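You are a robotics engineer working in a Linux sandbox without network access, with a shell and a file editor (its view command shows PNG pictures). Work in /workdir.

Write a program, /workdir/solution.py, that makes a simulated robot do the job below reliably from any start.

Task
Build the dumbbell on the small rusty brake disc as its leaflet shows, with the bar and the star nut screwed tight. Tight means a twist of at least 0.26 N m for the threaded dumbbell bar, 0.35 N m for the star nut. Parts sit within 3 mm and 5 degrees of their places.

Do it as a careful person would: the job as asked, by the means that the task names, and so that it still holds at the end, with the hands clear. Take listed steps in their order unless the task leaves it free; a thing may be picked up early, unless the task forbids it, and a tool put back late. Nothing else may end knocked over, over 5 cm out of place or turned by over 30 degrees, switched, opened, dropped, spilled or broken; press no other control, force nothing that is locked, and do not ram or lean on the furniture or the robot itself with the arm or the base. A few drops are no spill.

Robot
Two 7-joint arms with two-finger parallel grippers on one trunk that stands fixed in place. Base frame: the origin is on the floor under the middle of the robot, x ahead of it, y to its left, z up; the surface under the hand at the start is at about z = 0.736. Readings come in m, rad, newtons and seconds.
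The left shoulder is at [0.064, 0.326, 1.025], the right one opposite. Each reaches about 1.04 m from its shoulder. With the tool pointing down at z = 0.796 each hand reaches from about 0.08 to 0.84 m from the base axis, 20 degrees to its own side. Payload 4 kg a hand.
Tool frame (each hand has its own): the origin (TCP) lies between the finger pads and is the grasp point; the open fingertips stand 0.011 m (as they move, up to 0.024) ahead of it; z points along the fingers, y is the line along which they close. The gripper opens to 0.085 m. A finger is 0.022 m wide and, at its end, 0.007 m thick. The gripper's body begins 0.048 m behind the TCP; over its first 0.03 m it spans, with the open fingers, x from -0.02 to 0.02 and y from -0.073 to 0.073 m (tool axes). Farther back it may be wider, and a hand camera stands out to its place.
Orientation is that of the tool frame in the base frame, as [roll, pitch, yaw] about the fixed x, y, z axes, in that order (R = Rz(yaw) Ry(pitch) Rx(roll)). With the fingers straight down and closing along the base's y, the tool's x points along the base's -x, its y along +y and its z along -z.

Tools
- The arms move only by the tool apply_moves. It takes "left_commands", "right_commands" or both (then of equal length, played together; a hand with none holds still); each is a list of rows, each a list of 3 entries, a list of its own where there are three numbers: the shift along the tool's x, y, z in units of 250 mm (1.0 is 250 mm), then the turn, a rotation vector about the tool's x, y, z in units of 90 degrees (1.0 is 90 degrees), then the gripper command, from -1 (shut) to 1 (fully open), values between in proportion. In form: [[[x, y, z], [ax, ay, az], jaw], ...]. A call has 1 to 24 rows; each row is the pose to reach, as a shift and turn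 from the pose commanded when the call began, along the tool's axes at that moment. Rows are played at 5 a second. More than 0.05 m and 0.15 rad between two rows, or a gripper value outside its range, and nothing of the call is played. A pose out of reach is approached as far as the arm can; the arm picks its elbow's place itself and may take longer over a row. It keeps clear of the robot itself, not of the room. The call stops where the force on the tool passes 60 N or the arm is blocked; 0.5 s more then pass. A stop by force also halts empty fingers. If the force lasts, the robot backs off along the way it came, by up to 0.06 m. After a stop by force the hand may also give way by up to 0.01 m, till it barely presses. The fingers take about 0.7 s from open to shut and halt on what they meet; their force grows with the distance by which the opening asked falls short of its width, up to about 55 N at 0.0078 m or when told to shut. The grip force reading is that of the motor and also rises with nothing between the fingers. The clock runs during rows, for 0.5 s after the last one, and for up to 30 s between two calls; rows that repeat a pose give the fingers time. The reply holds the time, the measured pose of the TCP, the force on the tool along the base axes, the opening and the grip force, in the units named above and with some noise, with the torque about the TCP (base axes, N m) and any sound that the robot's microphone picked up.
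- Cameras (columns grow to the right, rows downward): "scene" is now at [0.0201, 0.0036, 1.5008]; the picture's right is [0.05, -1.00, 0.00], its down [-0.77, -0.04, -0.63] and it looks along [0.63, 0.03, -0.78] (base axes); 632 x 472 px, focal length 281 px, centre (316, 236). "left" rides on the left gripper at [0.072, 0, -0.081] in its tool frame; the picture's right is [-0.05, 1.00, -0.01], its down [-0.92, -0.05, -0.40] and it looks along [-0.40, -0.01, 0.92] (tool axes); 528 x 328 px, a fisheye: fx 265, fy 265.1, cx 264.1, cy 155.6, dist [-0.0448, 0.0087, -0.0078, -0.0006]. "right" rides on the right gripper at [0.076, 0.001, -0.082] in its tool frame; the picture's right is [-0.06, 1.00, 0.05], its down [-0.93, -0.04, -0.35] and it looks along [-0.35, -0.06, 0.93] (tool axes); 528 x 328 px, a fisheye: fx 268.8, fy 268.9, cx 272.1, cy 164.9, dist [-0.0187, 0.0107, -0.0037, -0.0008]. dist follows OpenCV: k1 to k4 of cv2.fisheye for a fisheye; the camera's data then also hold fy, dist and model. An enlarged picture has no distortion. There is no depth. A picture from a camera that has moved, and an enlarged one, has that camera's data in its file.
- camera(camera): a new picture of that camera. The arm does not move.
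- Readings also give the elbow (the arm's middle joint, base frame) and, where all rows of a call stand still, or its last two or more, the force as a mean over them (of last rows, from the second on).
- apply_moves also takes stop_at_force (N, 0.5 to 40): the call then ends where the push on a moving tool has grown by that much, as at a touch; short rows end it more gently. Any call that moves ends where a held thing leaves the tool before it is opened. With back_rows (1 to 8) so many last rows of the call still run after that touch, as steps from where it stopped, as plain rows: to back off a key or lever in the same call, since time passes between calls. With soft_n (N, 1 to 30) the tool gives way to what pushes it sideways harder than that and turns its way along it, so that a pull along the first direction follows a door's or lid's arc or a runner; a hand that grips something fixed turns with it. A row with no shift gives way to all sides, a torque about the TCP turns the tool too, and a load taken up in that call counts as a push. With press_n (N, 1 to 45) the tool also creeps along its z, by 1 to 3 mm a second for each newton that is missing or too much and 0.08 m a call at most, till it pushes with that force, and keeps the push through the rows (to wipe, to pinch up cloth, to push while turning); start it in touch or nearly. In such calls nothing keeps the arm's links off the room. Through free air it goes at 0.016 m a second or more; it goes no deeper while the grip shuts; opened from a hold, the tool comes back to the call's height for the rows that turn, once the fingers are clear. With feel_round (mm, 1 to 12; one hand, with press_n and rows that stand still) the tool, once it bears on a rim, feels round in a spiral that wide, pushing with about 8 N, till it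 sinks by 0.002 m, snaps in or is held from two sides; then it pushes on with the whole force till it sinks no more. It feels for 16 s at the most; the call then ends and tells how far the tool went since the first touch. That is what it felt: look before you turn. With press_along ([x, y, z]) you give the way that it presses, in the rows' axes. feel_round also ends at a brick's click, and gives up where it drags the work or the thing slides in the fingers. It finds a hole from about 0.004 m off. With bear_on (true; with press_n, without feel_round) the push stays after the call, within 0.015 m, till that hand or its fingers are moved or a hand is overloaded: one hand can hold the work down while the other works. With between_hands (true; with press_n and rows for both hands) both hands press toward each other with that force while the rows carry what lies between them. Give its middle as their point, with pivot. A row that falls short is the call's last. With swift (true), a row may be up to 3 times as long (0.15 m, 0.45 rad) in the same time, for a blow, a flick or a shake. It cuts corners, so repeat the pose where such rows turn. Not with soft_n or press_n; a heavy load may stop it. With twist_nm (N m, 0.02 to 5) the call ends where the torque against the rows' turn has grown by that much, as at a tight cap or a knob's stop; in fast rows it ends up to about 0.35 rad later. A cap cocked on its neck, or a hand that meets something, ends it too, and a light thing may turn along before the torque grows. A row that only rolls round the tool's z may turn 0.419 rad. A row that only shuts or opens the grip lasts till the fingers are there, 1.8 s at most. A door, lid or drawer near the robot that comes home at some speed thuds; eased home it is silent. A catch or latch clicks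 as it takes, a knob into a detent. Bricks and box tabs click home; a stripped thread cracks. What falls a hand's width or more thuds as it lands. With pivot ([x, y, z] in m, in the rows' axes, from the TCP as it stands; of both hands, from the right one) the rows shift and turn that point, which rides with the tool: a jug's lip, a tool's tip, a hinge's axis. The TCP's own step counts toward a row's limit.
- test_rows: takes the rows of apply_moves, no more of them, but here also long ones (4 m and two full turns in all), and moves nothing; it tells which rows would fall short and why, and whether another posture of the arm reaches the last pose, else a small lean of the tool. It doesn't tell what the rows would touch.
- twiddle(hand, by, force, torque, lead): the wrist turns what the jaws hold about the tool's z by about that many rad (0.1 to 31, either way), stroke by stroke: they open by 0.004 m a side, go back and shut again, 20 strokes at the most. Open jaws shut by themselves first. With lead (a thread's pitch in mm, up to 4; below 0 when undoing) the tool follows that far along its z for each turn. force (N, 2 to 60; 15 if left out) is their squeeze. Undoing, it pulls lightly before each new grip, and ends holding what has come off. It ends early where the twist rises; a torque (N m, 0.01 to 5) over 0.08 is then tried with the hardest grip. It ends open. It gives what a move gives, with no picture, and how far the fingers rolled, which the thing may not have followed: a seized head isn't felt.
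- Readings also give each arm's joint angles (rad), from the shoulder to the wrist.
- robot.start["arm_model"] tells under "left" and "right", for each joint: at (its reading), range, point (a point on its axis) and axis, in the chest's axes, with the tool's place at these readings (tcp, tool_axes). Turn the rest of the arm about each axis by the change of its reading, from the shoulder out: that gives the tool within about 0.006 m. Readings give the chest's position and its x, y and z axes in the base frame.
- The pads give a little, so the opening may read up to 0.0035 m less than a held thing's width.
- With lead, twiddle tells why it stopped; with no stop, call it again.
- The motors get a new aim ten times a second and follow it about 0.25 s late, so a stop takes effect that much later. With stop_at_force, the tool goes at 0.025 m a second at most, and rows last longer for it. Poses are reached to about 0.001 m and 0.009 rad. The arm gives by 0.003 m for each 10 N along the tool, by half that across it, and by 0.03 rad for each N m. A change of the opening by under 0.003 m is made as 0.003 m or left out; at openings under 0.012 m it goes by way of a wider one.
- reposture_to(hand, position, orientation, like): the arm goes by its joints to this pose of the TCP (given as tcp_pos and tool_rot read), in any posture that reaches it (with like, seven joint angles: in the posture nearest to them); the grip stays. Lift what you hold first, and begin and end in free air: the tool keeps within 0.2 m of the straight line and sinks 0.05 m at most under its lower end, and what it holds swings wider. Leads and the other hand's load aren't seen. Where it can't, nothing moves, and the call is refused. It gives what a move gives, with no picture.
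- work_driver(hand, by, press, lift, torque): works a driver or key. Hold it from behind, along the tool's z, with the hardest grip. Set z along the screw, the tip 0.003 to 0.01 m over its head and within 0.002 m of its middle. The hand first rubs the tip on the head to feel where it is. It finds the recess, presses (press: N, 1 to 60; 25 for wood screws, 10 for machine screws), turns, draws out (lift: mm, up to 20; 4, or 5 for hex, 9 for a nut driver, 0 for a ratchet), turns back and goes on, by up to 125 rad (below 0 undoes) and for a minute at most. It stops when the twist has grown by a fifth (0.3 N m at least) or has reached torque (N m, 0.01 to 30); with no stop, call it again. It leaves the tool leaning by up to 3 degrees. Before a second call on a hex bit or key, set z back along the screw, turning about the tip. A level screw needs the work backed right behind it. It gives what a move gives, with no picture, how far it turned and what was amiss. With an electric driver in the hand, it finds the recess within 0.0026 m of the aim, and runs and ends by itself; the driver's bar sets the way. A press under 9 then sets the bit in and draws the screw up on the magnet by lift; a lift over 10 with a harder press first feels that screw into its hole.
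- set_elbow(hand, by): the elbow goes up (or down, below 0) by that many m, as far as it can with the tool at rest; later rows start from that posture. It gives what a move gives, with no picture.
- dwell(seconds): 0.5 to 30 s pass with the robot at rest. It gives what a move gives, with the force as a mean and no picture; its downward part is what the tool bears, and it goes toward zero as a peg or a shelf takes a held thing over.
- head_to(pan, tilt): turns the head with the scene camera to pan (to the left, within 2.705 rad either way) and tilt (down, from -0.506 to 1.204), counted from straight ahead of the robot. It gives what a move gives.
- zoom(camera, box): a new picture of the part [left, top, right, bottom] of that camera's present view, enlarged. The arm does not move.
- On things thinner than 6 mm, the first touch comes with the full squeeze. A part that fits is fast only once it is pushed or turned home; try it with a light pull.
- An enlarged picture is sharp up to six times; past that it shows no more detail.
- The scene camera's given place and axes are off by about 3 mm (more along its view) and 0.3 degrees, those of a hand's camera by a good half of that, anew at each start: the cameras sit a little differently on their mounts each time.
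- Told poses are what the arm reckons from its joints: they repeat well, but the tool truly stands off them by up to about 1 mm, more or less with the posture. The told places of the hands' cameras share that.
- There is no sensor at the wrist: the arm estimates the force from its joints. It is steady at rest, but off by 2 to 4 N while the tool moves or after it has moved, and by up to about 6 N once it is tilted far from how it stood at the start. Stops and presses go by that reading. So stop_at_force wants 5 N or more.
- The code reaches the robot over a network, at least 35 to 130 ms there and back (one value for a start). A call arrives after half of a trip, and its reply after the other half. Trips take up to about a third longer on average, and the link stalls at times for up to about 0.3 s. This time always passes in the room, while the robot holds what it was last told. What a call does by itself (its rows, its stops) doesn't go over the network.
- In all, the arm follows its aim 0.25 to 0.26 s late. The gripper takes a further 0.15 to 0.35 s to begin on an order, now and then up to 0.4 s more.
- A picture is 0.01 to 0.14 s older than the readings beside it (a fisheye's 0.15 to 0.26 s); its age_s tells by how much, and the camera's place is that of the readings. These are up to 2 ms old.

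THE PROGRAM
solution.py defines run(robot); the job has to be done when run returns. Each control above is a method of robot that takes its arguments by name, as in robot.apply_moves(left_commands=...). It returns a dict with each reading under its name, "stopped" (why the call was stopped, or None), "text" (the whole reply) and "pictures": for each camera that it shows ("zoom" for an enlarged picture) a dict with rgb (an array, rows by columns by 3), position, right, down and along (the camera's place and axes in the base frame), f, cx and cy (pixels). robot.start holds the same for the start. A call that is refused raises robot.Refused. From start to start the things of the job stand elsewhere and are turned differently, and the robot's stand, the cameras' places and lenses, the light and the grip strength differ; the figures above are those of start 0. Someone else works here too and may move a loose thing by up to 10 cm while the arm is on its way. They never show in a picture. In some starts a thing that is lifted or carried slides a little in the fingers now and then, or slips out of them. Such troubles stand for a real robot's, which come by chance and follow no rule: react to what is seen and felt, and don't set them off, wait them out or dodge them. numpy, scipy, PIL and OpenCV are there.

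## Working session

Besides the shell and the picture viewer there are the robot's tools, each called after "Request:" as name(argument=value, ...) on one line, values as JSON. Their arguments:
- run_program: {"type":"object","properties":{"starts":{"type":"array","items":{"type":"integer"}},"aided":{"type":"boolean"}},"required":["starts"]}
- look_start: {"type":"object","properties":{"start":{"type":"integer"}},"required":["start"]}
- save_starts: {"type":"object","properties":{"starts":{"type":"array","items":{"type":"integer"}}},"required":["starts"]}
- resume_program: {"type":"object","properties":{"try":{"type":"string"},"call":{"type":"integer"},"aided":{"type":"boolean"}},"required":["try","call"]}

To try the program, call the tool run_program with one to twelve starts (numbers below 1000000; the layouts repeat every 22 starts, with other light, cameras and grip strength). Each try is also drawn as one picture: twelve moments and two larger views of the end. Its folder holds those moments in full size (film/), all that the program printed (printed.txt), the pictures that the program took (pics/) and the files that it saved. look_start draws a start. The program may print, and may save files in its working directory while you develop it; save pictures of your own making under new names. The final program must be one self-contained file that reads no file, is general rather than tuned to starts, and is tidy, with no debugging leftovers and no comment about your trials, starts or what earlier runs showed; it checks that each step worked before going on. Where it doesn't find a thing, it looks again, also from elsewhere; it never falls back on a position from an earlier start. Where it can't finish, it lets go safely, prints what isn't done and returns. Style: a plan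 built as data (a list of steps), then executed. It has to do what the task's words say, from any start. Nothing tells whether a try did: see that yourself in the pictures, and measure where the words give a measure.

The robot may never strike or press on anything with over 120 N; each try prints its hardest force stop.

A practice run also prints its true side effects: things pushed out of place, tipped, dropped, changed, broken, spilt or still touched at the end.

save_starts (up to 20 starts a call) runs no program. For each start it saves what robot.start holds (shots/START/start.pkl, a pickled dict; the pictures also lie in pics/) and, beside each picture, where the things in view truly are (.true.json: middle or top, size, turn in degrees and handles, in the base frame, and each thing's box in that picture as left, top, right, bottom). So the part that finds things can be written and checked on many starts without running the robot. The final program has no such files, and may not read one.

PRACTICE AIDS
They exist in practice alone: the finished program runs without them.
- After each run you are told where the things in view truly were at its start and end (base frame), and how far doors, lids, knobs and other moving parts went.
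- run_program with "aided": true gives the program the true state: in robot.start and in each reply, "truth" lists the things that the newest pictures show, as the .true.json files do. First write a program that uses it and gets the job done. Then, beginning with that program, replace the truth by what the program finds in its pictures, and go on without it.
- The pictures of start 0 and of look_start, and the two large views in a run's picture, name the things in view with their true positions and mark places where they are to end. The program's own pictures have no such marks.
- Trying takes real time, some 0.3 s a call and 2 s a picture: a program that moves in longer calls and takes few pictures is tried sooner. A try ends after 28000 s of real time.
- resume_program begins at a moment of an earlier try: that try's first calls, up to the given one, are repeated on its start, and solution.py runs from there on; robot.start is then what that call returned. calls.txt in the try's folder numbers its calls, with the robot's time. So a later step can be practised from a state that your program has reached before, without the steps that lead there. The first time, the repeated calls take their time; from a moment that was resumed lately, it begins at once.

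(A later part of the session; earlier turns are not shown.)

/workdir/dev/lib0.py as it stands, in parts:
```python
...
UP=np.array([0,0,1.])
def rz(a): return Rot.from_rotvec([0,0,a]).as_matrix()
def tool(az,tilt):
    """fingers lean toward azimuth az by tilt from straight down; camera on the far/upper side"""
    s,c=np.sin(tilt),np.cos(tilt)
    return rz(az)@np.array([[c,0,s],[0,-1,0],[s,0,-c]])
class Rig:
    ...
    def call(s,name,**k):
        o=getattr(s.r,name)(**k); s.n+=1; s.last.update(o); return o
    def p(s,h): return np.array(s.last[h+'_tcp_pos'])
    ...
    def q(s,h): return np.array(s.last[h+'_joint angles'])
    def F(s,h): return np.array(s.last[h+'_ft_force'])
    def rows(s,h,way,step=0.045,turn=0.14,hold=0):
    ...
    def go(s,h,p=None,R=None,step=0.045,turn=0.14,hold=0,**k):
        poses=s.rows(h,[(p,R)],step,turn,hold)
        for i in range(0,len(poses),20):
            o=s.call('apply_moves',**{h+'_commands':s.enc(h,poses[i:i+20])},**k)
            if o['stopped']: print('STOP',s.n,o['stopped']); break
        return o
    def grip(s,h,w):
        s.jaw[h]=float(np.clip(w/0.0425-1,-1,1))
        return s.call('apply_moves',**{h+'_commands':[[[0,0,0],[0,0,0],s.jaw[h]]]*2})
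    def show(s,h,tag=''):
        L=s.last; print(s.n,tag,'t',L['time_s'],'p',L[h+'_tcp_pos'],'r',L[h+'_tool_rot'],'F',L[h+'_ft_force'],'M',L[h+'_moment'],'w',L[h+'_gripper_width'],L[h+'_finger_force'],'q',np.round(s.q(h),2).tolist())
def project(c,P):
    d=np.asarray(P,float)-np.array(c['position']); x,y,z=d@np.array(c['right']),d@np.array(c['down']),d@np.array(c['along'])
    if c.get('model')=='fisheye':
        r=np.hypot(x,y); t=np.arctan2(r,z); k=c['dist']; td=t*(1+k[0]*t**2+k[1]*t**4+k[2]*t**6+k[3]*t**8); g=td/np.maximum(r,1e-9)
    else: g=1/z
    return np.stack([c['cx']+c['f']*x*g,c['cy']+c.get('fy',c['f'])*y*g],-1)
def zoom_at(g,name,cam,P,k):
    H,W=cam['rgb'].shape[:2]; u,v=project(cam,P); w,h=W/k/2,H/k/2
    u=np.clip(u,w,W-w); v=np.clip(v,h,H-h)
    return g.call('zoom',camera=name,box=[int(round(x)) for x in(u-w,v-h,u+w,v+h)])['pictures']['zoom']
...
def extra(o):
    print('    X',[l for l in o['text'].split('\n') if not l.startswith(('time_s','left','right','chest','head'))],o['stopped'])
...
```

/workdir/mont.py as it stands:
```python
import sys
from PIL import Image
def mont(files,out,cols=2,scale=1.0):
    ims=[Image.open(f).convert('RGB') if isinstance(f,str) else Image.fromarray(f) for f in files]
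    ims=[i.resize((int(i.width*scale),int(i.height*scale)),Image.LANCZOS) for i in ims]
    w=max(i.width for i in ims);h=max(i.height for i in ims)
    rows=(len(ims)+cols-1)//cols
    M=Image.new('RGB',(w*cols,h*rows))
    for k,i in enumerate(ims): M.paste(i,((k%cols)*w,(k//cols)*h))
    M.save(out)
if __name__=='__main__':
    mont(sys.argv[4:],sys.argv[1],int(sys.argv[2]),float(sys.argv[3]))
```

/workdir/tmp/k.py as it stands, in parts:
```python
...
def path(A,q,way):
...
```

Request:
resume_program(try="007_start0", call=28, aided=true)

```text
start 0: the program ran to its end; ended at 189 s after 28 calls; force stops 0; side effects: db low is still touched; picture: runs/008_start0/film.png
truly, at the start (base frame, m): rusty dumbbell disc middle [0.542, 0.055, 0.752], turned -78.0 degrees; timing sprocket middle [0.454, -0.088, 0.748], turned -90.0 degrees; hand guard middle [0.608, -0.125, 0.742], turned -83.0 degrees; dumbbell grip middle [0.743, 0.052, 0.791], turned -135.0 degrees; hand guard middle [0.455, -0.279, 0.742], turned -58.0 degrees; timing sprocket middle [0.425, -0.199, 0.748], turned -64.0 degrees; grey dumbbell disc middle [0.48, 0.278, 0.762], turned -119.0 degrees; thick brass washer middle [0.705, -0.238, 0.741], turned -68.0 degrees; threaded dumbbell bar middle [0.706, 0.247, 0.891], turned 31.0 degrees; star nut middle [0.735, 0.349, 0.746], turned -105.0 degrees; white spacer middle [0.455, 0.492, 0.74], turned -69.0 degrees; bar block middle [0.706, 0.247, 0.752], turned -85.0 degrees; white spacer middle [0.442, 0.57, 0.74], turned -110.0 degrees; black pulley wheel middle [0.6, 0.563, 0.744], turned -42.0 degrees; long steel sleeve middle [0.661, 0.544, 0.754], turned -83.0 degrees
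truly, at the end (base frame, m): rusty dumbbell disc middle [0.549, 0.054, 0.752], turned -103.0 degrees; timing sprocket middle [0.454, -0.088, 0.748], turned -90.0 degrees; hand guard middle [0.608, -0.125, 0.742], turned -83.0 degrees; dumbbell grip middle [0.743, 0.052, 0.791], turned -135.0 degrees; hand guard middle [0.455, -0.279, 0.742], turned -58.0 degrees; timing sprocket middle [0.425, -0.199, 0.748], turned -64.0 degrees; grey dumbbell disc middle [0.48, 0.278, 0.762], turned -119.0 degrees; thick brass washer middle [0.705, -0.238, 0.741], turned -68.0 degrees; threaded dumbbell bar middle [0.549, 0.054, 0.879], turned 153.0 degrees; star nut middle [0.735, 0.349, 0.746], turned -105.0 degrees; bar block middle [0.703, 0.245, 0.752], turned -85.0 degrees; dumbbell leaflet middle [0.924, 0.007, 0.879], turned -86.0 degrees
 t 156.6 p [0.5089, -0.0251, 0.7969] r [-3.137, -0.955, 1.196] F [-1.0, -0.8, 0.3] M [0.26, -0.13, -0.08] w 0.0 44.3 q [0.22, 0.89, 0.04, 2.13, 1.09, -0.93, -0.15]
5  t 158.8 p [0.5092, -0.0262, 0.7898] r [3.14, -0.976, 1.202] F [-6.3, -4.9, 19.7] M [0.35, -0.12, 0.03] w 0.0 44.1 q [0.21, 0.93, 0.04, 2.13, 1.08, -0.96, -0.11]
    X [] None
[ 0.51034737 -0.02591536  0.78977559]
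7  t 163.9 p [0.5413, 0.0547, 0.9856] r [3.139, -0.003, 0.504] F [-3.2, 1.6, -0.4] M [-0.07, -0.14, -0.15] w 0.0205 55.1 q [0.57, 0.63, 0.11, 1.17, -0.06, 1.34, -0.98]
8 0.452 [-0.04, -0.19, 0.08] [-3.1, 0.3, 2.4] [-5.8, -4.4, 19.5] [-94.0, 173.0] None None
9 0.389 [0.11, -0.23, 0.04] [-0.2, -1.7, 0.1] [-5.9, -4.4, 19.6] [-94.0, 169.0] None None
10 0.334 [-0.07, -0.12, 0.19] [1.0, -1.2, 0.0] [-5.9, -4.4, 19.6] [-94.0, 166.0] None None
11 0.271 [-0.11, -0.23, 0.17] [0.0, -0.4, 1.2] [-6.0, -4.4, 19.6] [-94.0, 163.0] None None
12 0.225 [-0.24, -0.12, 0.49] [2.2, -0.4, -0.1] [-6.3, -4.2, 19.0] [-96.0, 160.0] None None
13 0.166 [-0.22, -0.11, 0.66] [5.1, -3.4, -0.2] [-7.2, -3.0, 21.6] [-99.0, 157.0] None None
14 0.108 [-0.28, -0.27, 0.6] [5.8, -3.6, -0.1] [-6.7, -3.6, 20.1] [-100.0, 156.0] None None
15 0.04 [-0.09, -0.09, 0.46] [6.6, -3.5, 0.4] [-7.4, -4.0, 20.7] [-101.0, 155.0] None None
16 -0.019 [-0.37, 0.02, 0.41] [4.6, -2.3, -0.2] [-7.3, -4.0, 20.6] [-101.0, 155.0] None None
17 -0.084 [-0.32, -0.12, 0.29] [3.9, -2.7, 0.7] [-7.2, -3.9, 20.6] [-101.0, 155.0] None None
18 -0.148 [-0.41, -0.26, 0.18] [4.1, -1.3, 0.4] [-7.0, -3.9, 20.5] [-101.0, 155.0] None None
19 -0.206 [-0.24, -0.18, 0.17] [2.1, -0.6, 1.4] [-7.0, -3.9, 20.5] [-101.0, 155.0] None None
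20 -0.251 [-0.18, -0.3, 0.5] [3.3, -2.2, 0.6] [-7.8, -3.9, 21.0] [-102.0, 154.0] None None
21 -0.318 [-0.11, -0.37, 0.43] [3.8, -3.8, 0.3] [-8.3, -3.7, 20.8] [-104.0, 152.0] None None
22 -0.375 [-0.49, -0.1, 0.53] [6.3, -2.8, 0.4] [-8.6, -3.3, 20.7] [-105.0, 151.0] None None
23 -0.438 [-0.29, 0.04, 0.38] [7.9, -2.4, -0.9] [-8.5, -3.1, 20.8] [-105.0, 151.0] None None
    X [] None
24 -0.44 [-0.26, 0.28, -0.19] [1.0, 0.2, -0.8] [-4.1, -3.3, 19.9] [-104.0, 152.0] None None
25 -0.515 [-0.16, 0.03, -0.24] [0.1, 0.1, -1.3] [-4.1, -3.3, 20.0] [-104.0, 152.0] None None
26 -0.579 [-0.32, -0.02, -0.2] [-0.9, 0.6, -0.3] [-3.8, -3.4, 19.9] [-104.0, 153.0] None None
27 -0.518 [-0.01, -0.11, -0.2] [-2.0, -1.6, 0.6] [-3.2, -3.1, 19.6] [-103.0, 153.0] None None
28 -0.456 [-0.06, -0.15, -0.13] [-2.4, -1.3, 0.6] [-3.4, -3.0, 19.7] [-103.0, 153.0] None None
```

```bash
cd /workdir
cat > dev/e7.py <<'EOF'
def run(robot):
    g=Rig(robot); L='left'; H='right'; z0=.736; D=np.array([.549,.054,z0]); T=0.96; DATA=[]
    def snap(tag,h,P,k=2.5):
        c=g.call('camera',camera=h)['pictures'][h]; z=zoom_at(g,h,c,P,k)
        DATA.append((tag,c,z,g.p(h),g.R(h),g.last['truth'])); pickle.dump(DATA,open('data.pkl','wb'))
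    g.go(L,g.p(L)+[0,0,0.1]); g.go(L,[.42,.38,1.15],tool(0,0))
    g.go(H,g.p(H)+[0,-0.03,0.05]); g.go(H,[.55,-.36,1.15],tool(0.7,T))
    for name,xy,dia,h,az,seat in(('timing',[.425,-.199],.065,.025,1.3,.024),('hand g',[.455,-.279],.057,.0126,1.3,.049),('ell grip',[.743,.052],.034,.110,1.0,.062),('hand g',[.608,-.125],.057,.0126,1.0,.172),('timing',[.454,-.088],.065,.025,1.4,.184)):
        tip=np.interp(dia,[0,.02,.05,.07,.085],[.024,.0235,.020,.016,.011]); low=0.002 if h<.05 else 0.06
        off=np.array([0.002,0,low])-tool(0,T)@[-0.011,0,tip]
        R=tool(az,T); B=np.r_[xy,z0]; P=B+rz(az)@off
        g.go(H,P+[0,0,.33],R); g.grip(H,dia+0.018); g.go(H,P+[0,0,0.05],R); g.go(H,P+[0,0,0.04],R); snap('hover',H,B+[0,0,h])
        g.go(H,P,R,stop_at_force=10); g.grip(H,0); g.show(H,name)
        g.go(H,P+[0,0,.30],R); R=tool(1.2,T); P=D+rz(1.2)@off; u=rz(1.2)[:,0]
        g.go(H,P+[0,0,.295]-0.055*u,R); snap('beside',H,D+[0,0,.28],4)
        g.go(H,P+[0,0,.286],R); o=g.go(H,P+[0,0,.286],R); snap('over',H,D+[0,0,.286+h]); print(g.F(H),[(t['centre'],t['tilt']) for t in g.last['truth'] if t['centre'][2]>1])
        o=g.go(H,P+[0,0,.245],R,stop_at_force=6)
        if o['stopped']: g.show(H); return
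        o=g.go(H,P+[0,0,seat+0.012],R,step=0.02,soft_n=3); print(g.F(H),g.p(H)-P)
        o=g.go(H,np.r_[g.p(H)[:2],P[2]+seat-0.01],R,stop_at_force=6); print(g.F(H),g.p(H)-P)
        o=g.grip(H,dia+0.018); print([(t['name'][:6],t['centre'][:2],t['foot_top_z']) for t in o['truth'] if abs(t['centre'][0]-.549)+abs(t['centre'][1]-.054)<.03 and (name in t['name'] or 'rusty' in t['name'])])
        g.go(H,g.p(H)-0.07*u+[0,0,0.04]); g.go(H,[.55,-.2,1.12],tool(1.0,T))
EOF
sed -i "s/print('STOP',s.n,o\['stopped'\])/print('STOP',s.n,o['stopped'][:70])/" dev/lib0.py; cat dev/lib0.py dev/e7.py > solution.py; tail -1 runs/008_start0/calls.txt
```

```text
56 189.3 s apply_moves
```

Request:
resume_program(try="008_start0", call=56, aided=true)

```text
start 0: the program ran to its end; ended at 217 s after 21 calls; force stops 0; side effects: db gear1 is still touched; picture: runs/009_start0/film.png
truly, at the start (base frame, m): rusty dumbbell disc middle [0.542, 0.055, 0.752], turned -78.0 degrees; timing sprocket middle [0.454, -0.088, 0.748], turned -90.0 degrees; hand guard middle [0.608, -0.125, 0.742], turned -83.0 degrees; dumbbell grip middle [0.743, 0.052, 0.791], turned -135.0 degrees; hand guard middle [0.455, -0.279, 0.742], turned -58.0 degrees; timing sprocket middle [0.425, -0.199, 0.748], turned -64.0 degrees; grey dumbbell disc middle [0.48, 0.278, 0.762], turned -119.0 degrees; thick brass washer middle [0.705, -0.238, 0.741], turned -68.0 degrees; threaded dumbbell bar middle [0.706, 0.247, 0.891], turned 31.0 degrees; star nut middle [0.735, 0.349, 0.746], turned -105.0 degrees; white spacer middle [0.455, 0.492, 0.74], turned -69.0 degrees; bar block middle [0.706, 0.247, 0.752], turned -85.0 degrees; white spacer middle [0.442, 0.57, 0.74], turned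 -110.0 degrees; black pulley wheel middle [0.6, 0.563, 0.744], turned -42.0 degrees; long steel sleeve middle [0.661, 0.544, 0.754], turned -83.0 degrees
truly, at the end (base frame, m): rusty dumbbell disc middle [0.549, 0.054, 0.752], turned -103.0 degrees; timing sprocket middle [0.454, -0.088, 0.748], turned -90.0 degrees; hand guard middle [0.608, -0.125, 0.742], turned -83.0 degrees; dumbbell grip middle [0.743, 0.052, 0.791], turned -135.0 degrees; hand guard middle [0.455, -0.279, 0.742], turned -58.0 degrees; timing sprocket middle [0.549, 0.055, 1.006], turned -70.0 degrees; grey dumbbell disc middle [0.48, 0.278, 0.762], turned -119.0 degrees; thick brass washer middle [0.705, -0.238, 0.741], turned -68.0 degrees; threaded dumbbell bar middle [0.549, 0.054, 0.879], turned 153.0 degrees; star nut middle [0.735, 0.349, 0.746], turned -105.0 degrees; bar block middle [0.703, 0.245, 0.752], turned -85.0 degrees; dumbbell leaflet middle [0.924, 0.007, 0.879], turned -86.0 degrees; white spacer middle [0.455, 0.492, 0.74], turned -69.0 degrees
12 timing t 209.4 p [0.4236, -0.2053, 0.7564] r [3.141, -0.962, 1.301] F [-1.1, -1.8, 2.9] M [-0.12, 0.12, 0.0] w 0.0637 54.0 q [-0.28, 1.02, 0.14, 2.25, 1.58, -1.08, 0.15]
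[-0.9 -1.2 -5.2] [([0.549, 0.055, 1.035], 0)]
STOP 21 stopped in row 1 (right hand): the force on the tool changed by as muc
21  t 217.4 p [0.5471, 0.0485, 1.014] r [3.137, -0.961, 1.206] F [-0.6, -0.4, -5.3] M [-0.02, -0.02, 0.12] w 0.0637 53.9 q [0.31, 0.46, -0.04, 1.84, 1.68, -0.66, -1.12]
```

```bash
cd /workdir && sed -i 's/stop_at_force=6/stop_at_force=10/g' dev/e7.py && cat dev/lib0.py dev/e7.py > solution.py
```

```text
(no output)
```

Request:
resume_program(try="008_start0", call=56, aided=true)

```text
start 0: the program ran to its end; ended at 344 s after 114 calls; force stops 0; side effects: none; picture: runs/010_start0/film.png
truly, at the start (base frame, m): rusty dumbbell disc middle [0.542, 0.055, 0.752], turned -78.0 degrees; timing sprocket middle [0.454, -0.088, 0.748], turned -90.0 degrees; hand guard middle [0.608, -0.125, 0.742], turned -83.0 degrees; dumbbell grip middle [0.743, 0.052, 0.791], turned -135.0 degrees; hand guard middle [0.455, -0.279, 0.742], turned -58.0 degrees; timing sprocket middle [0.425, -0.199, 0.748], turned -64.0 degrees; grey dumbbell disc middle [0.48, 0.278, 0.762], turned -119.0 degrees; thick brass washer middle [0.705, -0.238, 0.741], turned -68.0 degrees; threaded dumbbell bar middle [0.706, 0.247, 0.891], turned 31.0 degrees; star nut middle [0.735, 0.349, 0.746], turned -105.0 degrees; white spacer middle [0.455, 0.492, 0.74], turned -69.0 degrees; bar block middle [0.706, 0.247, 0.752], turned -85.0 degrees; white spacer middle [0.442, 0.57, 0.74], turned -110.0 degrees; black pulley wheel middle [0.6, 0.563, 0.744], turned -42.0 degrees; long steel sleeve middle [0.661, 0.544, 0.754], turned -83.0 degrees
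truly, at the end (base frame, m): rusty dumbbell disc middle [0.549, 0.054, 0.752], turned -103.0 degrees; timing sprocket middle [0.549, 0.055, 0.933], turned -102.0 degrees; hand guard middle [0.549, 0.054, 0.914], turned -72.0 degrees; dumbbell grip middle [0.549, 0.053, 0.853], turned -124.0 degrees; hand guard middle [0.549, 0.054, 0.792], turned -64.0 degrees; timing sprocket middle [0.549, 0.055, 0.773], turned -70.0 degrees; grey dumbbell disc middle [0.48, 0.278, 0.762], turned -119.0 degrees; thick brass washer middle [0.705, -0.238, 0.741], turned -68.0 degrees; threaded dumbbell bar middle [0.549, 0.054, 0.879], turned 153.0 degrees; star nut middle [0.735, 0.349, 0.746], turned -105.0 degrees; white spacer middle [0.455, 0.492, 0.74], turned -69.0 degrees
2.25, 1.58, -1.08, 0.15]
[-1.3 -1.1 -4.6] [([0.549, 0.054, 1.034], 0)]
[-0.3 -0.7 -3.7] [ 3.55580257e-05 -2.64236122e-04  3.53390530e-02]
STOP 23 stopped in row 1 (right hand): the force on the tool changed by as muc
[-0.2 -0.9 -2.9] [-6.44419743e-05 -1.64236122e-04  2.44390530e-02]
[('rusty ', [0.549, 0.054], [0.736, 0.767]), ('timing', [0.549, 0.055], [0.76, 0.785])]
34 hand g t 237.8 p [0.4532, -0.2859, 0.7574] r [3.131, -0.958, 1.308] F [0.2, -1.6, 1.4] M [0.15, 0.16, 0.1] w 0.0552 53.3 q [-0.44, 1.01, 0.16, 2.06, 1.84, -1.11, -0.04]
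[ 0.5  0.9 -3.2] [([0.549, 0.053, 1.028], 0)]
[-1.6 -0.5  0.1] [-0.0001895  -0.00044261  0.06082142]
STOP 45 stopped in row 1 (right hand): the force on the tool changed by as muc
[-2.4 -1.9  1.8] [0.0009105  0.00025739 0.04912142]
[('rusty ', [0.549, 0.054], [0.736, 0.767]), ('hand g', [0.549, 0.054], [0.785, 0.798])]
56 ell grip t 268.1 p [0.7379, 0.0436, 0.8169] r [-3.139, -0.96, 0.998] F [-2.2, -0.1, 0.5] M [0.05, -0.1, -0.03] w 0.0345 53.9 q [0.02, 1.12, -0.51, 1.39, 1.62, -0.25, -0.81]
[-1.5 -1.7 -1.5] [([0.549, 0.055, 1.078], 0)]
[ 2.2 -0.1  3.1] [ 8.01813893e-05 -5.48445794e-04  7.37479224e-02]
STOP 67 stopped in row 1 (right hand): the force on the tool changed by as muc
[-2.  -1.8  2.7] [-0.00041982 -0.00044845  0.06164792]
[('rusty ', [0.549, 0.054], [0.736, 0.767]), ('dumbbe', [0.548, 0.053], [0.798, 0.908])]
78 hand g t 300.1 p [0.6041, -0.131, 0.7575] r [-3.14, -0.962, 1.0] F [-1.3, -2.3, -0.4] M [0.29, -0.03, -0.01] w 0.0557 53.2 q [-0.12, 1.03, -0.11, 1.96, 1.15, -0.81, -0.13]
[ 0.   1.3 -0.7] [([0.548, 0.053, 1.029], 1)]
[ 0.3 -0.1  0.3] [1.10502693e-04 4.57393575e-04 1.83921421e-01]
STOP 89 stopped in row 1 (right hand): the force on the tool changed by as muc
[-1.6 -1.7  1.5] [1.05026932e-05 4.57393575e-04 1.71921421e-01]
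[('rusty ', [0.549, 0.054], [0.736, 0.767]), ('hand g', [0.549, 0.055], [0.908, 0.921]), ('hand g', [0.549, 0.054], [0.785, 0.798])]
100 timing t 327.8 p [0.4532, -0.0939, 0.7566] r [3.138, -0.955, 1.401] F [0.1, 0.2, 0.1] M [0.11, 0.05, 0.01] w 0.0639 54.6 q [-0.24, 1.04, -0.27, 2.14, 1.45, -0.73, 0.06]
[-1.6 -1.7 -3.3] [([0.548, 0.054, 1.035], 0)]
[ 1.2 -2.3 -3.3] [ 6.35558026e-04 -1.64236122e-04  1.96039053e-01]
STOP 111 stopped in row 1 (right hand): the force on the tool changed by as muc
[-0.6 -2.7 -1. ] [1.35558026e-04 1.35763878e-04 1.84839053e-01]
[('rusty ', [0.549, 0.054], [0.736, 0.767]), ('timing', [0.549, 0.055], [0.921, 0.946]), ('timing', [0.549, 0.055], [0.76, 0.785])]
```

```bash
cd /workdir
python3 -c "
import pickle
from mont import mont
D=pickle.load(open('runs/010_start0/data.pkl','rb'))
mont([D[i][k]['rgb'] for i,k in((0,1),(1,1),(1,2),(3,1),(5,1),(5,2),(6,1),(7,1),(8,2))],'tmp/c.png',3,0.95)
print({k:v for k,v in D[1][2].items() if k!='rgb'}); print(D[1][1]['along'])
"; tail -1 runs/010_start0/calls.txt
```

```text
{'position': array([ 0.5186, -0.0259,  1.1602]), 'right': array([ 0.9293, -0.362 , -0.0729]), 'down': array([-0.3375, -0.7523, -0.5657]), 'along': array([ 0.15  ,  0.5504, -0.8214]), 'f': 1029.5, 'cx': 197.7, 'cy': 190.4, 'age_s': 0.215}
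[ 0.1498  0.5504 -0.8214]
170 344.2 s apply_moves
```

View /workdir/tmp/c.png

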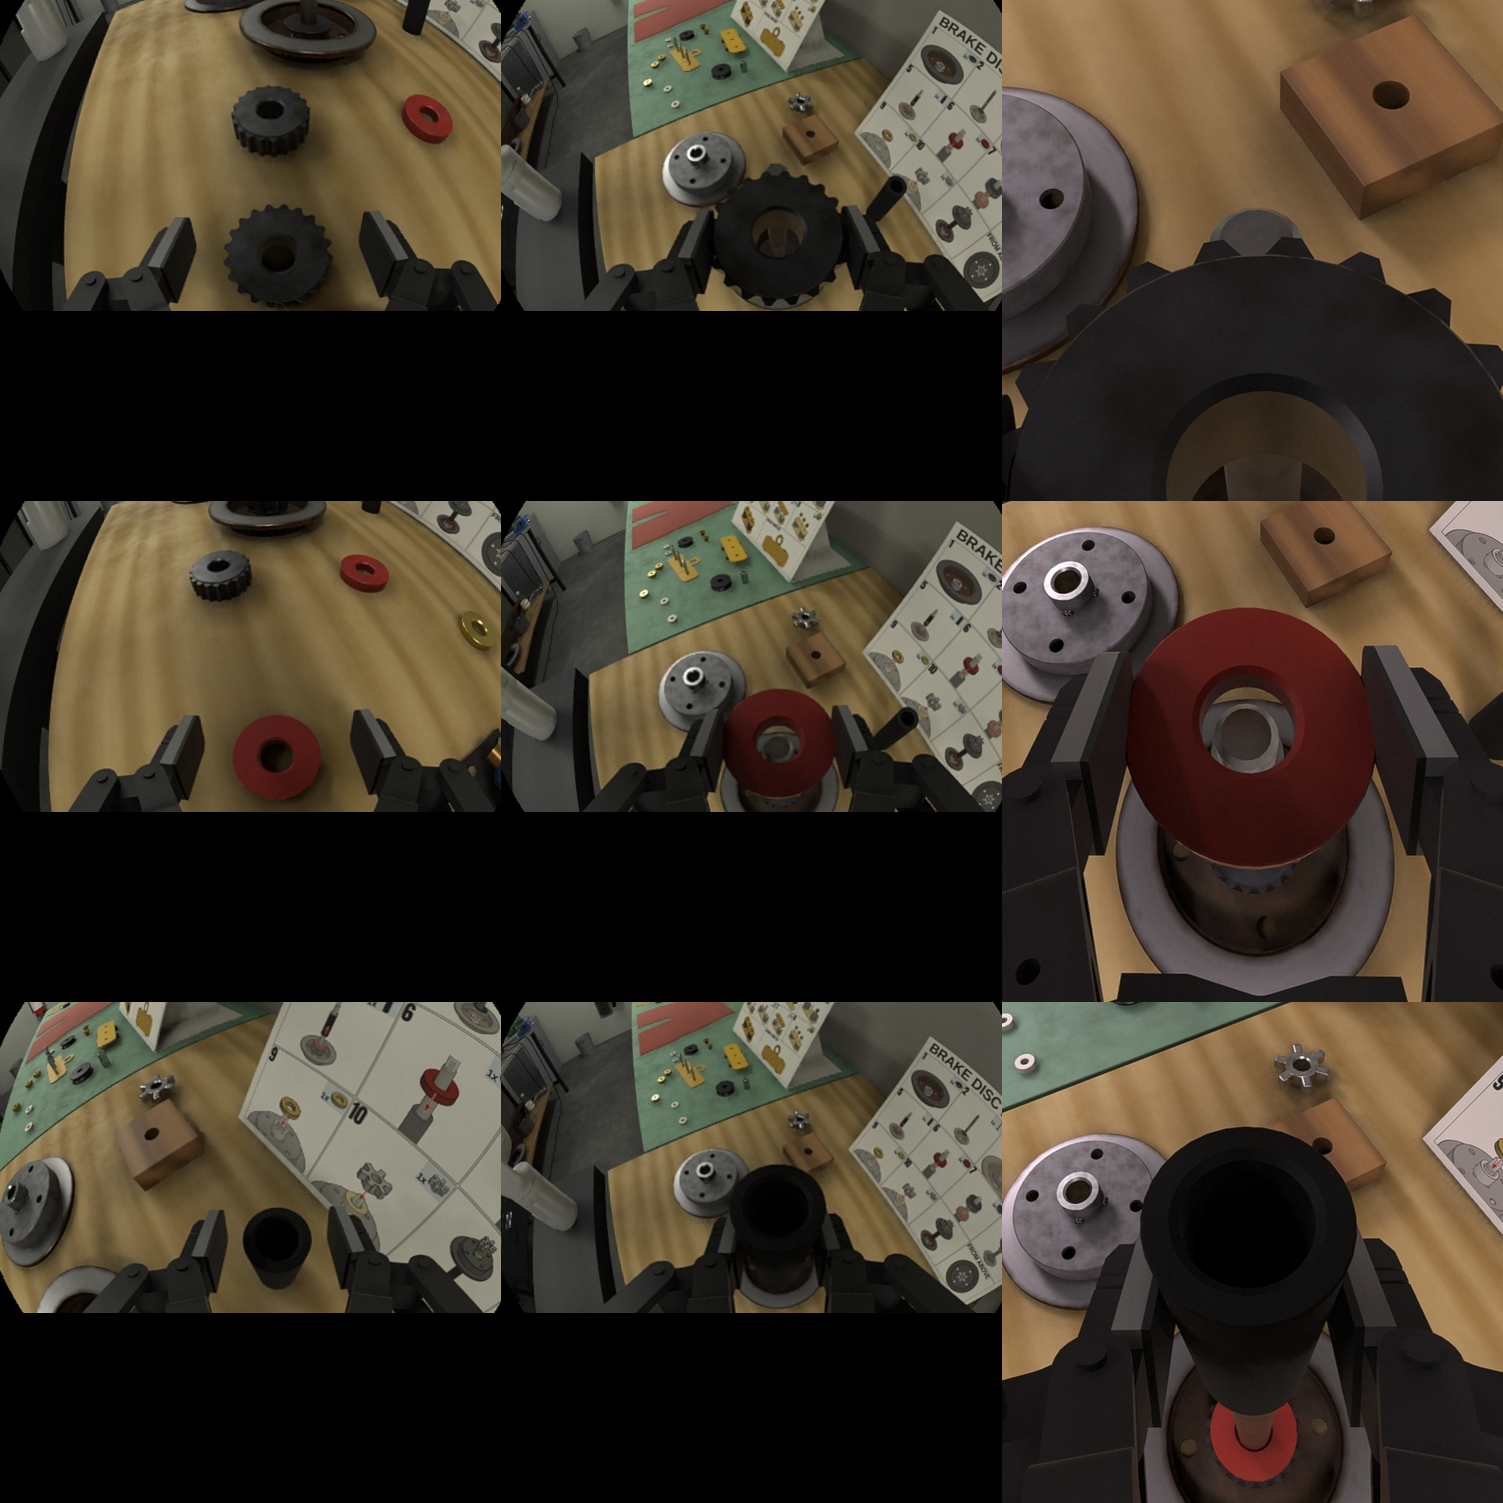

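```bash
cd /workdir && cat > dev/e8.py <<'EOF'
def run(robot):
    g=Rig(robot); L='left'; H='right'; z0=.736; D=np.array([.549,.054,z0]); DATA=[]
    def snap(tag,h,P,k=2.5):
        c=g.call('camera',camera=h)['pictures'][h]; z=zoom_at(g,h,c,P,k)
        DATA.append((tag,c,z,g.p(h),g.R(h),g.last['truth'])); pickle.dump(DATA,open('data.pkl','wb'))
    def T(o,name): return [(t['name'][:4],t['centre'][:2],t['foot_top_z'],t['yaw'],t['tilt']) for t in o['truth'] if name in t['name']]
    home={H:([.55,-.36,1.15],tool(0.7,.96)),L:([.42,.38,1.15],tool(0,0))}
    g.go(H,*home[H])
    for name,h,t,xy,dia,top,low,az,entry in(('grey',L,0,[.48,.278],.034,.052,.035,0,0),('brass w',H,.96,[.705,-.238],.05,.009,.0015,0.9,0),('star',L,0,[.735,.349],.061,.021,.003,np.radians(-15),0)):
        tip=np.interp(dia,[0,.02,.05,.07,.085],[.024,.0235,.020,.016,.011])
        off=np.array([0.002,0,low])-tool(0,t)@[-0.011,0,tip] if t else np.array([0,0,low+tip])
        R=tool(az,t); B=np.r_[xy,z0]; P=B+rz(az)@off
        g.go(h,P+[0,0,.15],R); g.grip(h,dia+0.018); g.go(h,P+[0,0,0.05],R); g.go(h,P+[0,0,0.04],R); snap('hover',h,B+[0,0,top])
        g.go(h,P,R,stop_at_force=10); g.grip(h,0); g.show(h,name)
        g.go(h,P+[0,0,.12],R,step=0.02); g.go(h,[.55,P[1],P[2]+.30],R,step=0.03); a2=1.2 if t else -0.5; R=tool(a2,t); P=D+rz(a2)@off
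        g.go(h,P+[0,0,.3],R,step=0.03); g.go(h,P+[0,0,.286],R); o=g.go(h,P+[0,0,.286],R); snap('over',h,D+[0,0,.286+top]); print(g.F(h),T(o,name))
        o=g.go(h,P+[0,0,.17],R,stop_at_force=10); print(g.F(h),np.round(g.p(h)-P,4),T(o,name))
        if name=='grey': o=g.go(h,P+[0,0,.17],R,stop_at_force=10); print(g.F(h),np.round(g.p(h)-P,4),T(o,name))
        o=g.grip(h,dia+0.012); print(T(o,name)); snap('set',h,g.p(h))
        if name=='star': break
        g.go(h,g.p(h)+[0,0,0.1]); g.go(h,*home[h])
    def roll(by,**k):
        n=int(np.ceil(abs(by)/0.3))
        return g.call('apply_moves',left_commands=[[[0,0,k.get('dz',0)*i/n/.25],[0,0,by*i/n/(np.pi/2)],g.jaw[L]] for i in range(1,n+1)],**{a:b for a,b in k.items() if a!='dz'})
    roll(-2*np.pi/3)
    for k in range(5):
        g.grip(L,0); w=g.last['left_gripper_width']; o=roll(4*np.pi/3,dz=0.0014,twist_nm=0.3); print(g.n,w,o['left_moment'],o['left_ft_force'],o['left_tcp_pos'],round(g.q(L)[6],2),T(o,'star'),T(o,'rusty')[0][3],o['stopped'])
        if o['stopped']: break
        g.grip(L,0.075); roll(-4*np.pi/3)
EOF
cat dev/lib0.py dev/e8.py > solution.py
```

```text
(no output)
```

Request:
resume_program(try="010_start0", call=170, aided=true)

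```text
start 0: the program ran to its end; ended at 451 s after 70 calls; force stops 0; side effects: db nut is still touched; picture: runs/011_start0/film.png
truly, at the start (base frame, m): rusty dumbbell disc middle [0.542, 0.055, 0.752], turned -78.0 degrees; timing sprocket middle [0.454, -0.088, 0.748], turned -90.0 degrees; hand guard middle [0.608, -0.125, 0.742], turned -83.0 degrees; dumbbell grip middle [0.743, 0.052, 0.791], turned -135.0 degrees; hand guard middle [0.455, -0.279, 0.742], turned -58.0 degrees; timing sprocket middle [0.425, -0.199, 0.748], turned -64.0 degrees; grey dumbbell disc middle [0.48, 0.278, 0.762], turned -119.0 degrees; thick brass washer middle [0.705, -0.238, 0.741], turned -68.0 degrees; threaded dumbbell bar middle [0.706, 0.247, 0.891], turned 31.0 degrees; star nut middle [0.735, 0.349, 0.746], turned -105.0 degrees; white spacer middle [0.455, 0.492, 0.74], turned -69.0 degrees; bar block middle [0.706, 0.247, 0.752], turned -85.0 degrees; white spacer middle [0.442, 0.57, 0.74], turned -110.0 degrees; black pulley wheel middle [0.6, 0.563, 0.744], turned -42.0 degrees; long steel sleeve middle [0.661, 0.544, 0.754], turned -83.0 degrees
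truly, at the end (base frame, m): rusty dumbbell disc middle [0.549, 0.054, 0.752], turned -103.0 degrees; dumbbell grip middle [0.549, 0.053, 0.853], turned -124.0 degrees; hand guard middle [0.549, 0.054, 0.792], turned -64.0 degrees; timing sprocket middle [0.549, 0.055, 0.773], turned -70.0 degrees; grey dumbbell disc middle [0.548, 0.054, 0.963], turned -147.0 degrees; thick brass washer middle [0.548, 0.054, 0.994], turned -51.0 degrees; threaded dumbbell bar middle [0.549, 0.054, 0.879], turned 153.0 degrees; star nut middle [0.549, 0.054, 1.018], turned -101.0 degrees; bar block middle [0.703, 0.245, 0.752], turned -85.0 degrees; dumbbell leaflet middle [0.924, 0.007, 0.879], turned -86.0 degrees; black heat shield middle [0.637, -0.548, 0.756], turned -85.0 degrees
9 grey t 356.8 p [0.4796, 0.278, 0.7929] r [-3.141, 0.0, 0.0] F [-0.2, 0.5, 0.3] M [0.81, 0.37, -0.04] w 0.0373 55.4 q [0.13, 0.63, 0.01, 1.92, -0.01, 0.59, -0.11]
[  0.2   0.  -15.6] [('grey', [0.549, 0.054], [1.021, 1.075], -147.0, 0)]
STOP 17 stopped in row 3 (left hand): the force on the tool changed by as much
[ 0.4 -0.5 -9. ] [-0.0003 -0.0008  0.2004] [('grey', [0.548, 0.054], [0.936, 0.989], -147.0, 0)]
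STOP 18 stopped in row 1 (left hand): the force on the tool changed by as much
[-1.2 -0.8 -8.3] [-2.000e-04 -9.000e-04  2.004e-01] [('grey', [0.548, 0.054], [0.936, 0.989], -147.0, 0)]
[('grey', [0.549, 0.054], [0.936, 0.989], -147.0, 0)]
31 brass w t 389.8 p [0.7, -0.2442, 0.7582] r [3.14, -0.958, 0.9] F [-0.6, -1.3, 2.3] M [-0.02, 0.14, 0.23] w 0.0504 53.7 q [-0.41, 1.11, -0.28, 1.65, 1.58, -0.63, -0.48]
[ 0.5 -0.6 -1.5] [('thic', [0.548, 0.054], [1.022, 1.031], -51.0, 0)]
STOP 39 stopped in row 2 (right hand): the force on the tool changed by as muc
[-0.3 -2.   4.3] [2.000e-04 3.000e-04 2.532e-01] [('thic', [0.549, 0.054], [0.989, 0.999], -51.0, 0)]
[('thic', [0.549, 0.054], [0.989, 0.998], -51.0, 0)]
52 star t 417.3 p [0.7345, 0.3489, 0.7562] r [-3.14, 0.0, -0.265] F [-0.1, 1.3, -0.7] M [-0.41, 0.0, 0.0] w 0.0607 53.9 q [-0.02, 1.16, 0.04, 0.82, -0.04, 1.16, 0.31]
[-1.  -0.4 -0.9] [('star', [0.55, 0.054], [1.022, 1.044], -118.0, 0)]
STOP 60 stopped in row 1 (left hand): the force on the tool changed by as much
[-2.3 -0.2  2.2] [-0.0005  0.      0.2732] [('star', [0.549, 0.054], [1.01, 1.031], -118.0, 0)]
[('star', [0.549, 0.054], [1.01, 1.031], -118.0, 0)]
66 0.0607 [-0.02, 0.02, -0.05] [-3.2, -2.4, -1.7] [0.5484, 0.053, 1.0287] 1.71 [('star', [0.549, 0.054], [1.008, 1.029], 2.0, 0)] -103.0 None
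70 0.0607 [0.04, -0.07, -0.04] [-0.3, -1.4, 0.9] [0.5499, 0.0533, 1.0276] -0.4 [('star', [0.549, 0.054], [1.008, 1.029], -101.0, 0)] -103.0 stopped in row 7 (left hand): the torque grew by the amount asked; the commanded pose is now the measured one
```

```bash
cd /workdir
python3 -c "
import pickle
from mont import mont
D=pickle.load(open('runs/011_start0/data.pkl','rb'))
mont([D[i][k]['rgb'] for i,k in((0,2),(1,2),(2,2),(3,2),(4,2),(6,2),(7,2),(8,1))],'tmp/c.png',4,0.7)
"; tail -1 runs/011_start0/calls.txt
cat > dev/e9.py <<'EOF'
def run(robot):
    g=Rig(robot); L='left'; H='right'; z0=.736; D=np.array([.549,.054,z0]); DATA=[]
    def T(o,name): return [(t['centre'][:2],t['foot_top_z'][0],t['yaw']) for t in o['truth'] if name in t['name']]
    R=tool(1.2,0.96); u=rz(1.2)[:,0]
    g.grip(H,0.0)
    P=D-0.076*u+[0,0,0.031]-R@[-0.011,0,0.024]
    g.go(H,P-0.08*u+[0,0,0.05],R); g.go(H,P+[0,0,0.008],R)
    o=g.call('apply_moves',right_commands=[[[0,0,0],[0,0,0],-1]]*8,press_n=15,press_along=(R.T@-UP).tolist(),bear_on=True)
    def roll(by,dz=0,st=0.3,hold=0,**k):
        n=int(np.ceil(abs(by)/st)); rows=[[[0,0,dz*i/n/.25],[0,0,by*i/n/(np.pi/2)],g.jaw[L]] for i in range(1,n+1)]
        o=g.call('apply_moves',left_commands=rows+rows[-1:]*hold,**k); return o
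    def pr(o): print(g.n,o['left_gripper_width'],o['left_moment'][2],o['left_ft_force'],o['left_tcp_pos'],o['left_tool_rot'][2],T(o,'star'),T(o,'rusty')[0][2],(o['stopped'] or '')[:18])
    for k in range(12):
        g.grip(L,0.075); roll(-np.pi/3*np.floor((g.q(L)[6]+2.4)/(np.pi/3)),st=0.4)
        g.grip(L,0); o=roll(4*np.pi/3,dz=0.0014,twist_nm=0.55); pr(o)
        if o['stopped']:
            o=g.call('dwell',seconds=0.5); pr(o)
            if o['left_moment'][2]>0.15: break
    for k in range(6):
        o=roll(0.04,hold=2); pr(o)
        if o['left_moment'][2]>1.0: break
    extra(o); o=g.grip(L,0.075); pr(o)
EOF
cat dev/lib0.py dev/e9.py > solution.py
```

```text
240 450.8 s apply_moves
```

View /workdir/tmp/c.png

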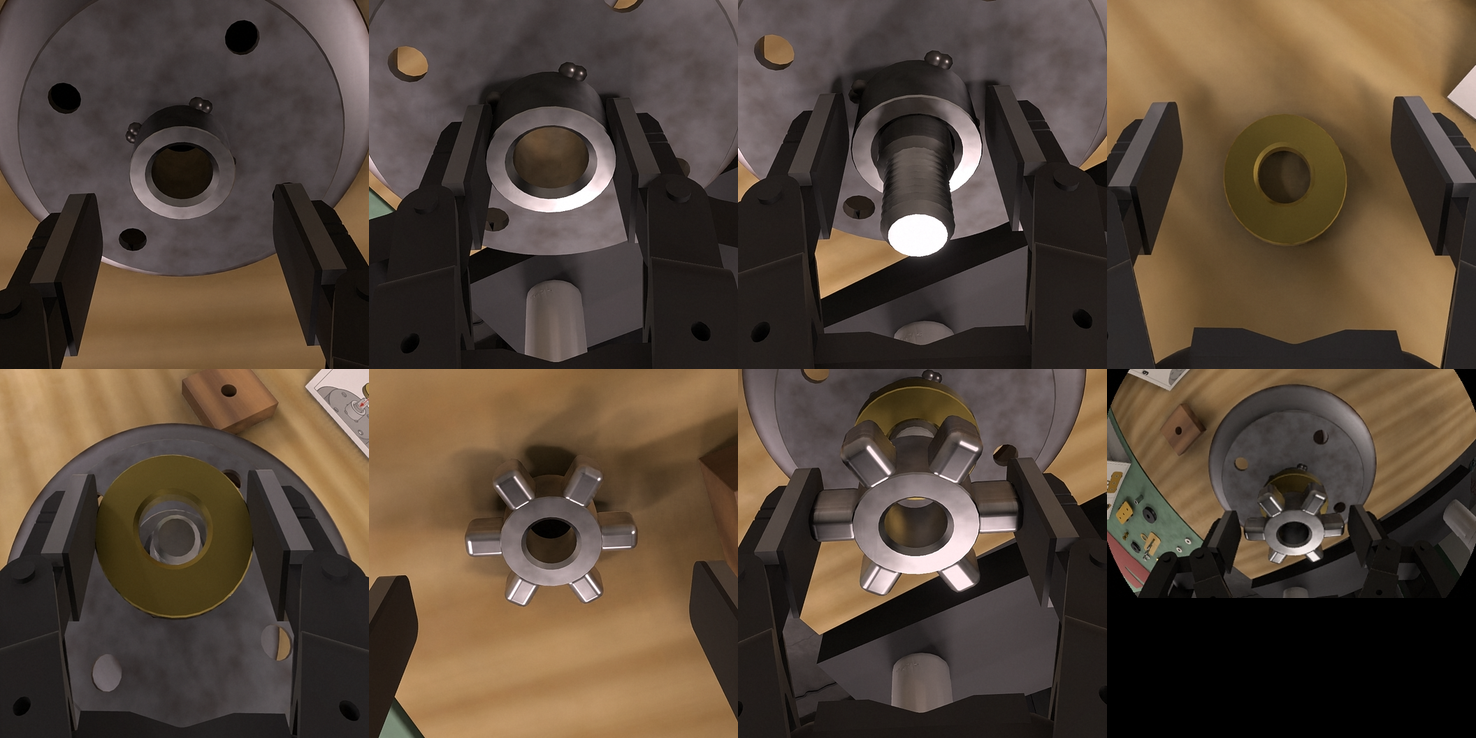

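Request:
resume_program(try="011_start0", call=240, aided=true)

```text
start 0: the program crashed; ended at 563 s after 45 calls; force stops 0; side effects: db low is still touched; picture: runs/012_start0/film.png
truly, at the start (base frame, m): rusty dumbbell disc middle [0.542, 0.055, 0.752], turned -78.0 degrees; timing sprocket middle [0.454, -0.088, 0.748], turned -90.0 degrees; hand guard middle [0.608, -0.125, 0.742], turned -83.0 degrees; dumbbell grip middle [0.743, 0.052, 0.791], turned -135.0 degrees; hand guard middle [0.455, -0.279, 0.742], turned -58.0 degrees; timing sprocket middle [0.425, -0.199, 0.748], turned -64.0 degrees; grey dumbbell disc middle [0.48, 0.278, 0.762], turned -119.0 degrees; thick brass washer middle [0.705, -0.238, 0.741], turned -68.0 degrees; threaded dumbbell bar middle [0.706, 0.247, 0.891], turned 31.0 degrees; star nut middle [0.735, 0.349, 0.746], turned -105.0 degrees; white spacer middle [0.455, 0.492, 0.74], turned -69.0 degrees; bar block middle [0.706, 0.247, 0.752], turned -85.0 degrees; white spacer middle [0.442, 0.57, 0.74], turned -110.0 degrees; black pulley wheel middle [0.6, 0.563, 0.744], turned -42.0 degrees; long steel sleeve middle [0.661, 0.544, 0.754], turned -83.0 degrees
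truly, at the end (base frame, m): rusty dumbbell disc middle [0.552, 0.054, 0.752], turned -111.0 degrees; timing sprocket middle [0.552, 0.055, 0.933], turned -107.0 degrees; hand guard middle [0.552, 0.055, 0.914], turned -77.0 degrees; dumbbell grip middle [0.552, 0.054, 0.853], turned -129.0 degrees; hand guard middle [0.552, 0.054, 0.792], turned -69.0 degrees; timing sprocket middle [0.552, 0.055, 0.773], turned -75.0 degrees; grey dumbbell disc middle [0.552, 0.054, 0.962], turned -153.0 degrees; thick brass washer middle [0.552, 0.054, 0.993], turned -56.0 degrees; threaded dumbbell bar middle [0.552, 0.054, 0.879], turned 148.0 degrees; star nut middle [0.552, 0.054, 1.009], turned 0.0 degrees; bar block middle [0.703, 0.245, 0.752], turned -85.0 degrees; dumbbell leaflet middle [0.924, 0.007, 0.879], turned -86.0 degrees
8 0.0607 -0.11 [1.3, 0.9, 0.4] [0.5501, 0.0532, 1.0269] 2.953 [([0.549, 0.054], 1.006, 19.0)] -103.0 
12 0.0607 -0.09 [0.6, -1.7, 1.6] [0.5491, 0.0535, 1.0257] 2.948 [([0.549, 0.054], 1.005, 139.0)] -103.0 
16 0.0607 -0.11 [0.2, -1.4, 0.8] [0.5499, 0.0532, 1.0238] 2.948 [([0.549, 0.054], 1.004, -102.0)] -103.0 
20 0.0607 0.0 [1.2, 0.0, -0.5] [0.5497, 0.0532, 1.0222] 2.949 [([0.549, 0.054], 1.002, 18.0)] -103.0 
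24 0.0607 -0.02 [1.0, 0.3, -0.4] [0.5491, 0.0534, 1.021] 2.946 [([0.549, 0.054], 1.001, 138.0)] -103.0 
28 0.0607 -0.11 [1.1, 1.3, 0.8] [0.5496, 0.0536, 1.0194] 2.946 [([0.549, 0.054], 0.999, -102.0)] -103.0 
32 0.0607 -0.21 [1.8, -0.2, -0.5] [0.55, 0.053, 1.0185] 2.986 [([0.549, 0.054], 0.998, 20.0)] -104.0 stopped in row 14 
33 0.0607 -0.22 [1.4, -0.6, -0.3] [0.55, 0.053, 1.0185] 2.988 [([0.549, 0.054], 0.998, 20.0)] -104.0 
37 0.0607 -0.15 [1.7, 0.9, -0.1] [0.5508, 0.0537, 1.0185] 0.784 [([0.551, 0.054], 0.998, 14.0)] -106.0 stopped in row 2 (
38 0.0607 -0.14 [2.0, 1.3, -0.2] [0.5508, 0.0537, 1.0185] 0.786 [([0.551, 0.054], 0.998, 14.0)] -106.0 
42 0.0607 -0.13 [2.2, -1.1, -0.3] [0.5522, 0.0532, 1.0187] 1.587 [([0.552, 0.054], 0.998, 0.0)] -111.0 stopped in row 3 (
43 0.0607 -0.14 [2.4, -1.1, -0.4] [0.5522, 0.0532, 1.0187] 1.587 [([0.552, 0.054], 0.998, 0.0)] -111.0 
Traceback (most recent call last):
  File "solution.py", line 91, in run
    g.grip(L,0.075); roll(-np.pi/3*np.floor((g.q(L)[6]+2.4)/(np.pi/3)),st=0.4)
                     ~~~~^^^^^^^^^^^^^^^^^^^^^^^^^^^^^^^^^^^^^^^^^^^^^^^^^^^^^
  File "solution.py", line 88, in roll
    o=g.call('apply_moves',left_commands=rows+rows[-1:]*hold,**k); return o
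  File "solution.py", line 13, in call
    o=getattr(s.r,name)(**k); s.n+=1; s.last.update(o); return o
Refused: the rows must be a list of 1 to 24 entries
```

```bash
cd /workdir
cat > tmp/m.py <<'EOF'
import sys; sys.path[:0]=['dev','.']
from lib0 import *
from mont import mont
from scipy.optimize import minimize
from scipy.ndimage import map_coordinates as mc
D=pickle.load(open('runs/010_start0/data.pkl','rb'))+pickle.load(open('runs/011_start0/data.pkl','rb'))
def tens(c,sg):
    I=cv2.GaussianBlur(np.log(c['rgb'].astype('f4')+12),(0,0),sg); gy,gx=np.gradient(I,axis=(0,1)); return [(a*b).sum(2)*sg*sg for a,b in((gx,gx),(gx,gy),(gy,gy))]
def sc(c,T,P,Tn):
    uv=project(c,P); t=project(c,P+1e-4*Tn)-uv; t/=np.linalg.norm(t,axis=-1,keepdims=True)
    a,b,d=[mc(x,[uv[...,1],uv[...,0]],order=1) for x in T]
    n=a*t[...,1]**2-2*b*t[...,0]*t[...,1]+d*t[...,0]**2; e=np.maximum(np.sqrt(np.abs(n))-2*np.sqrt(np.abs(a+d-n)),0)
    return e/(e+0.08)
if __name__=='__main__':
    ims=[]
    for i in(0,3,18):
        tag,c0,c,p,R,tru=D[i]; w={0:.083,3:.075,18:.068}[i]
        c=c0; K=3; im=cv2.resize((255*(c['rgb']/255.)**0.55).astype('u1'),None,fx=K,fy=K,interpolation=cv2.INTER_CUBIC)
        tip=np.interp(w,[0,.02,.05,.07,.085],[.024,.0235,.020,.016,.011])
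        for sy in(-1,1):
            for x in(-.011,.011):
                for y in(w/2,w/2+.007):
                    for z in(tip,tip-.0375):
                        cv2.circle(im,tuple(np.round(project(c,p+R@[x,sy*y,z])*K).astype(int)),2,(0,255,255),-1)
        ims.append(im[600:,200:1400])
    mont(ims[:2],'tmp/c.png',1,1)
EOF
python3 tmp/m.py
```

```text
(no output)
```

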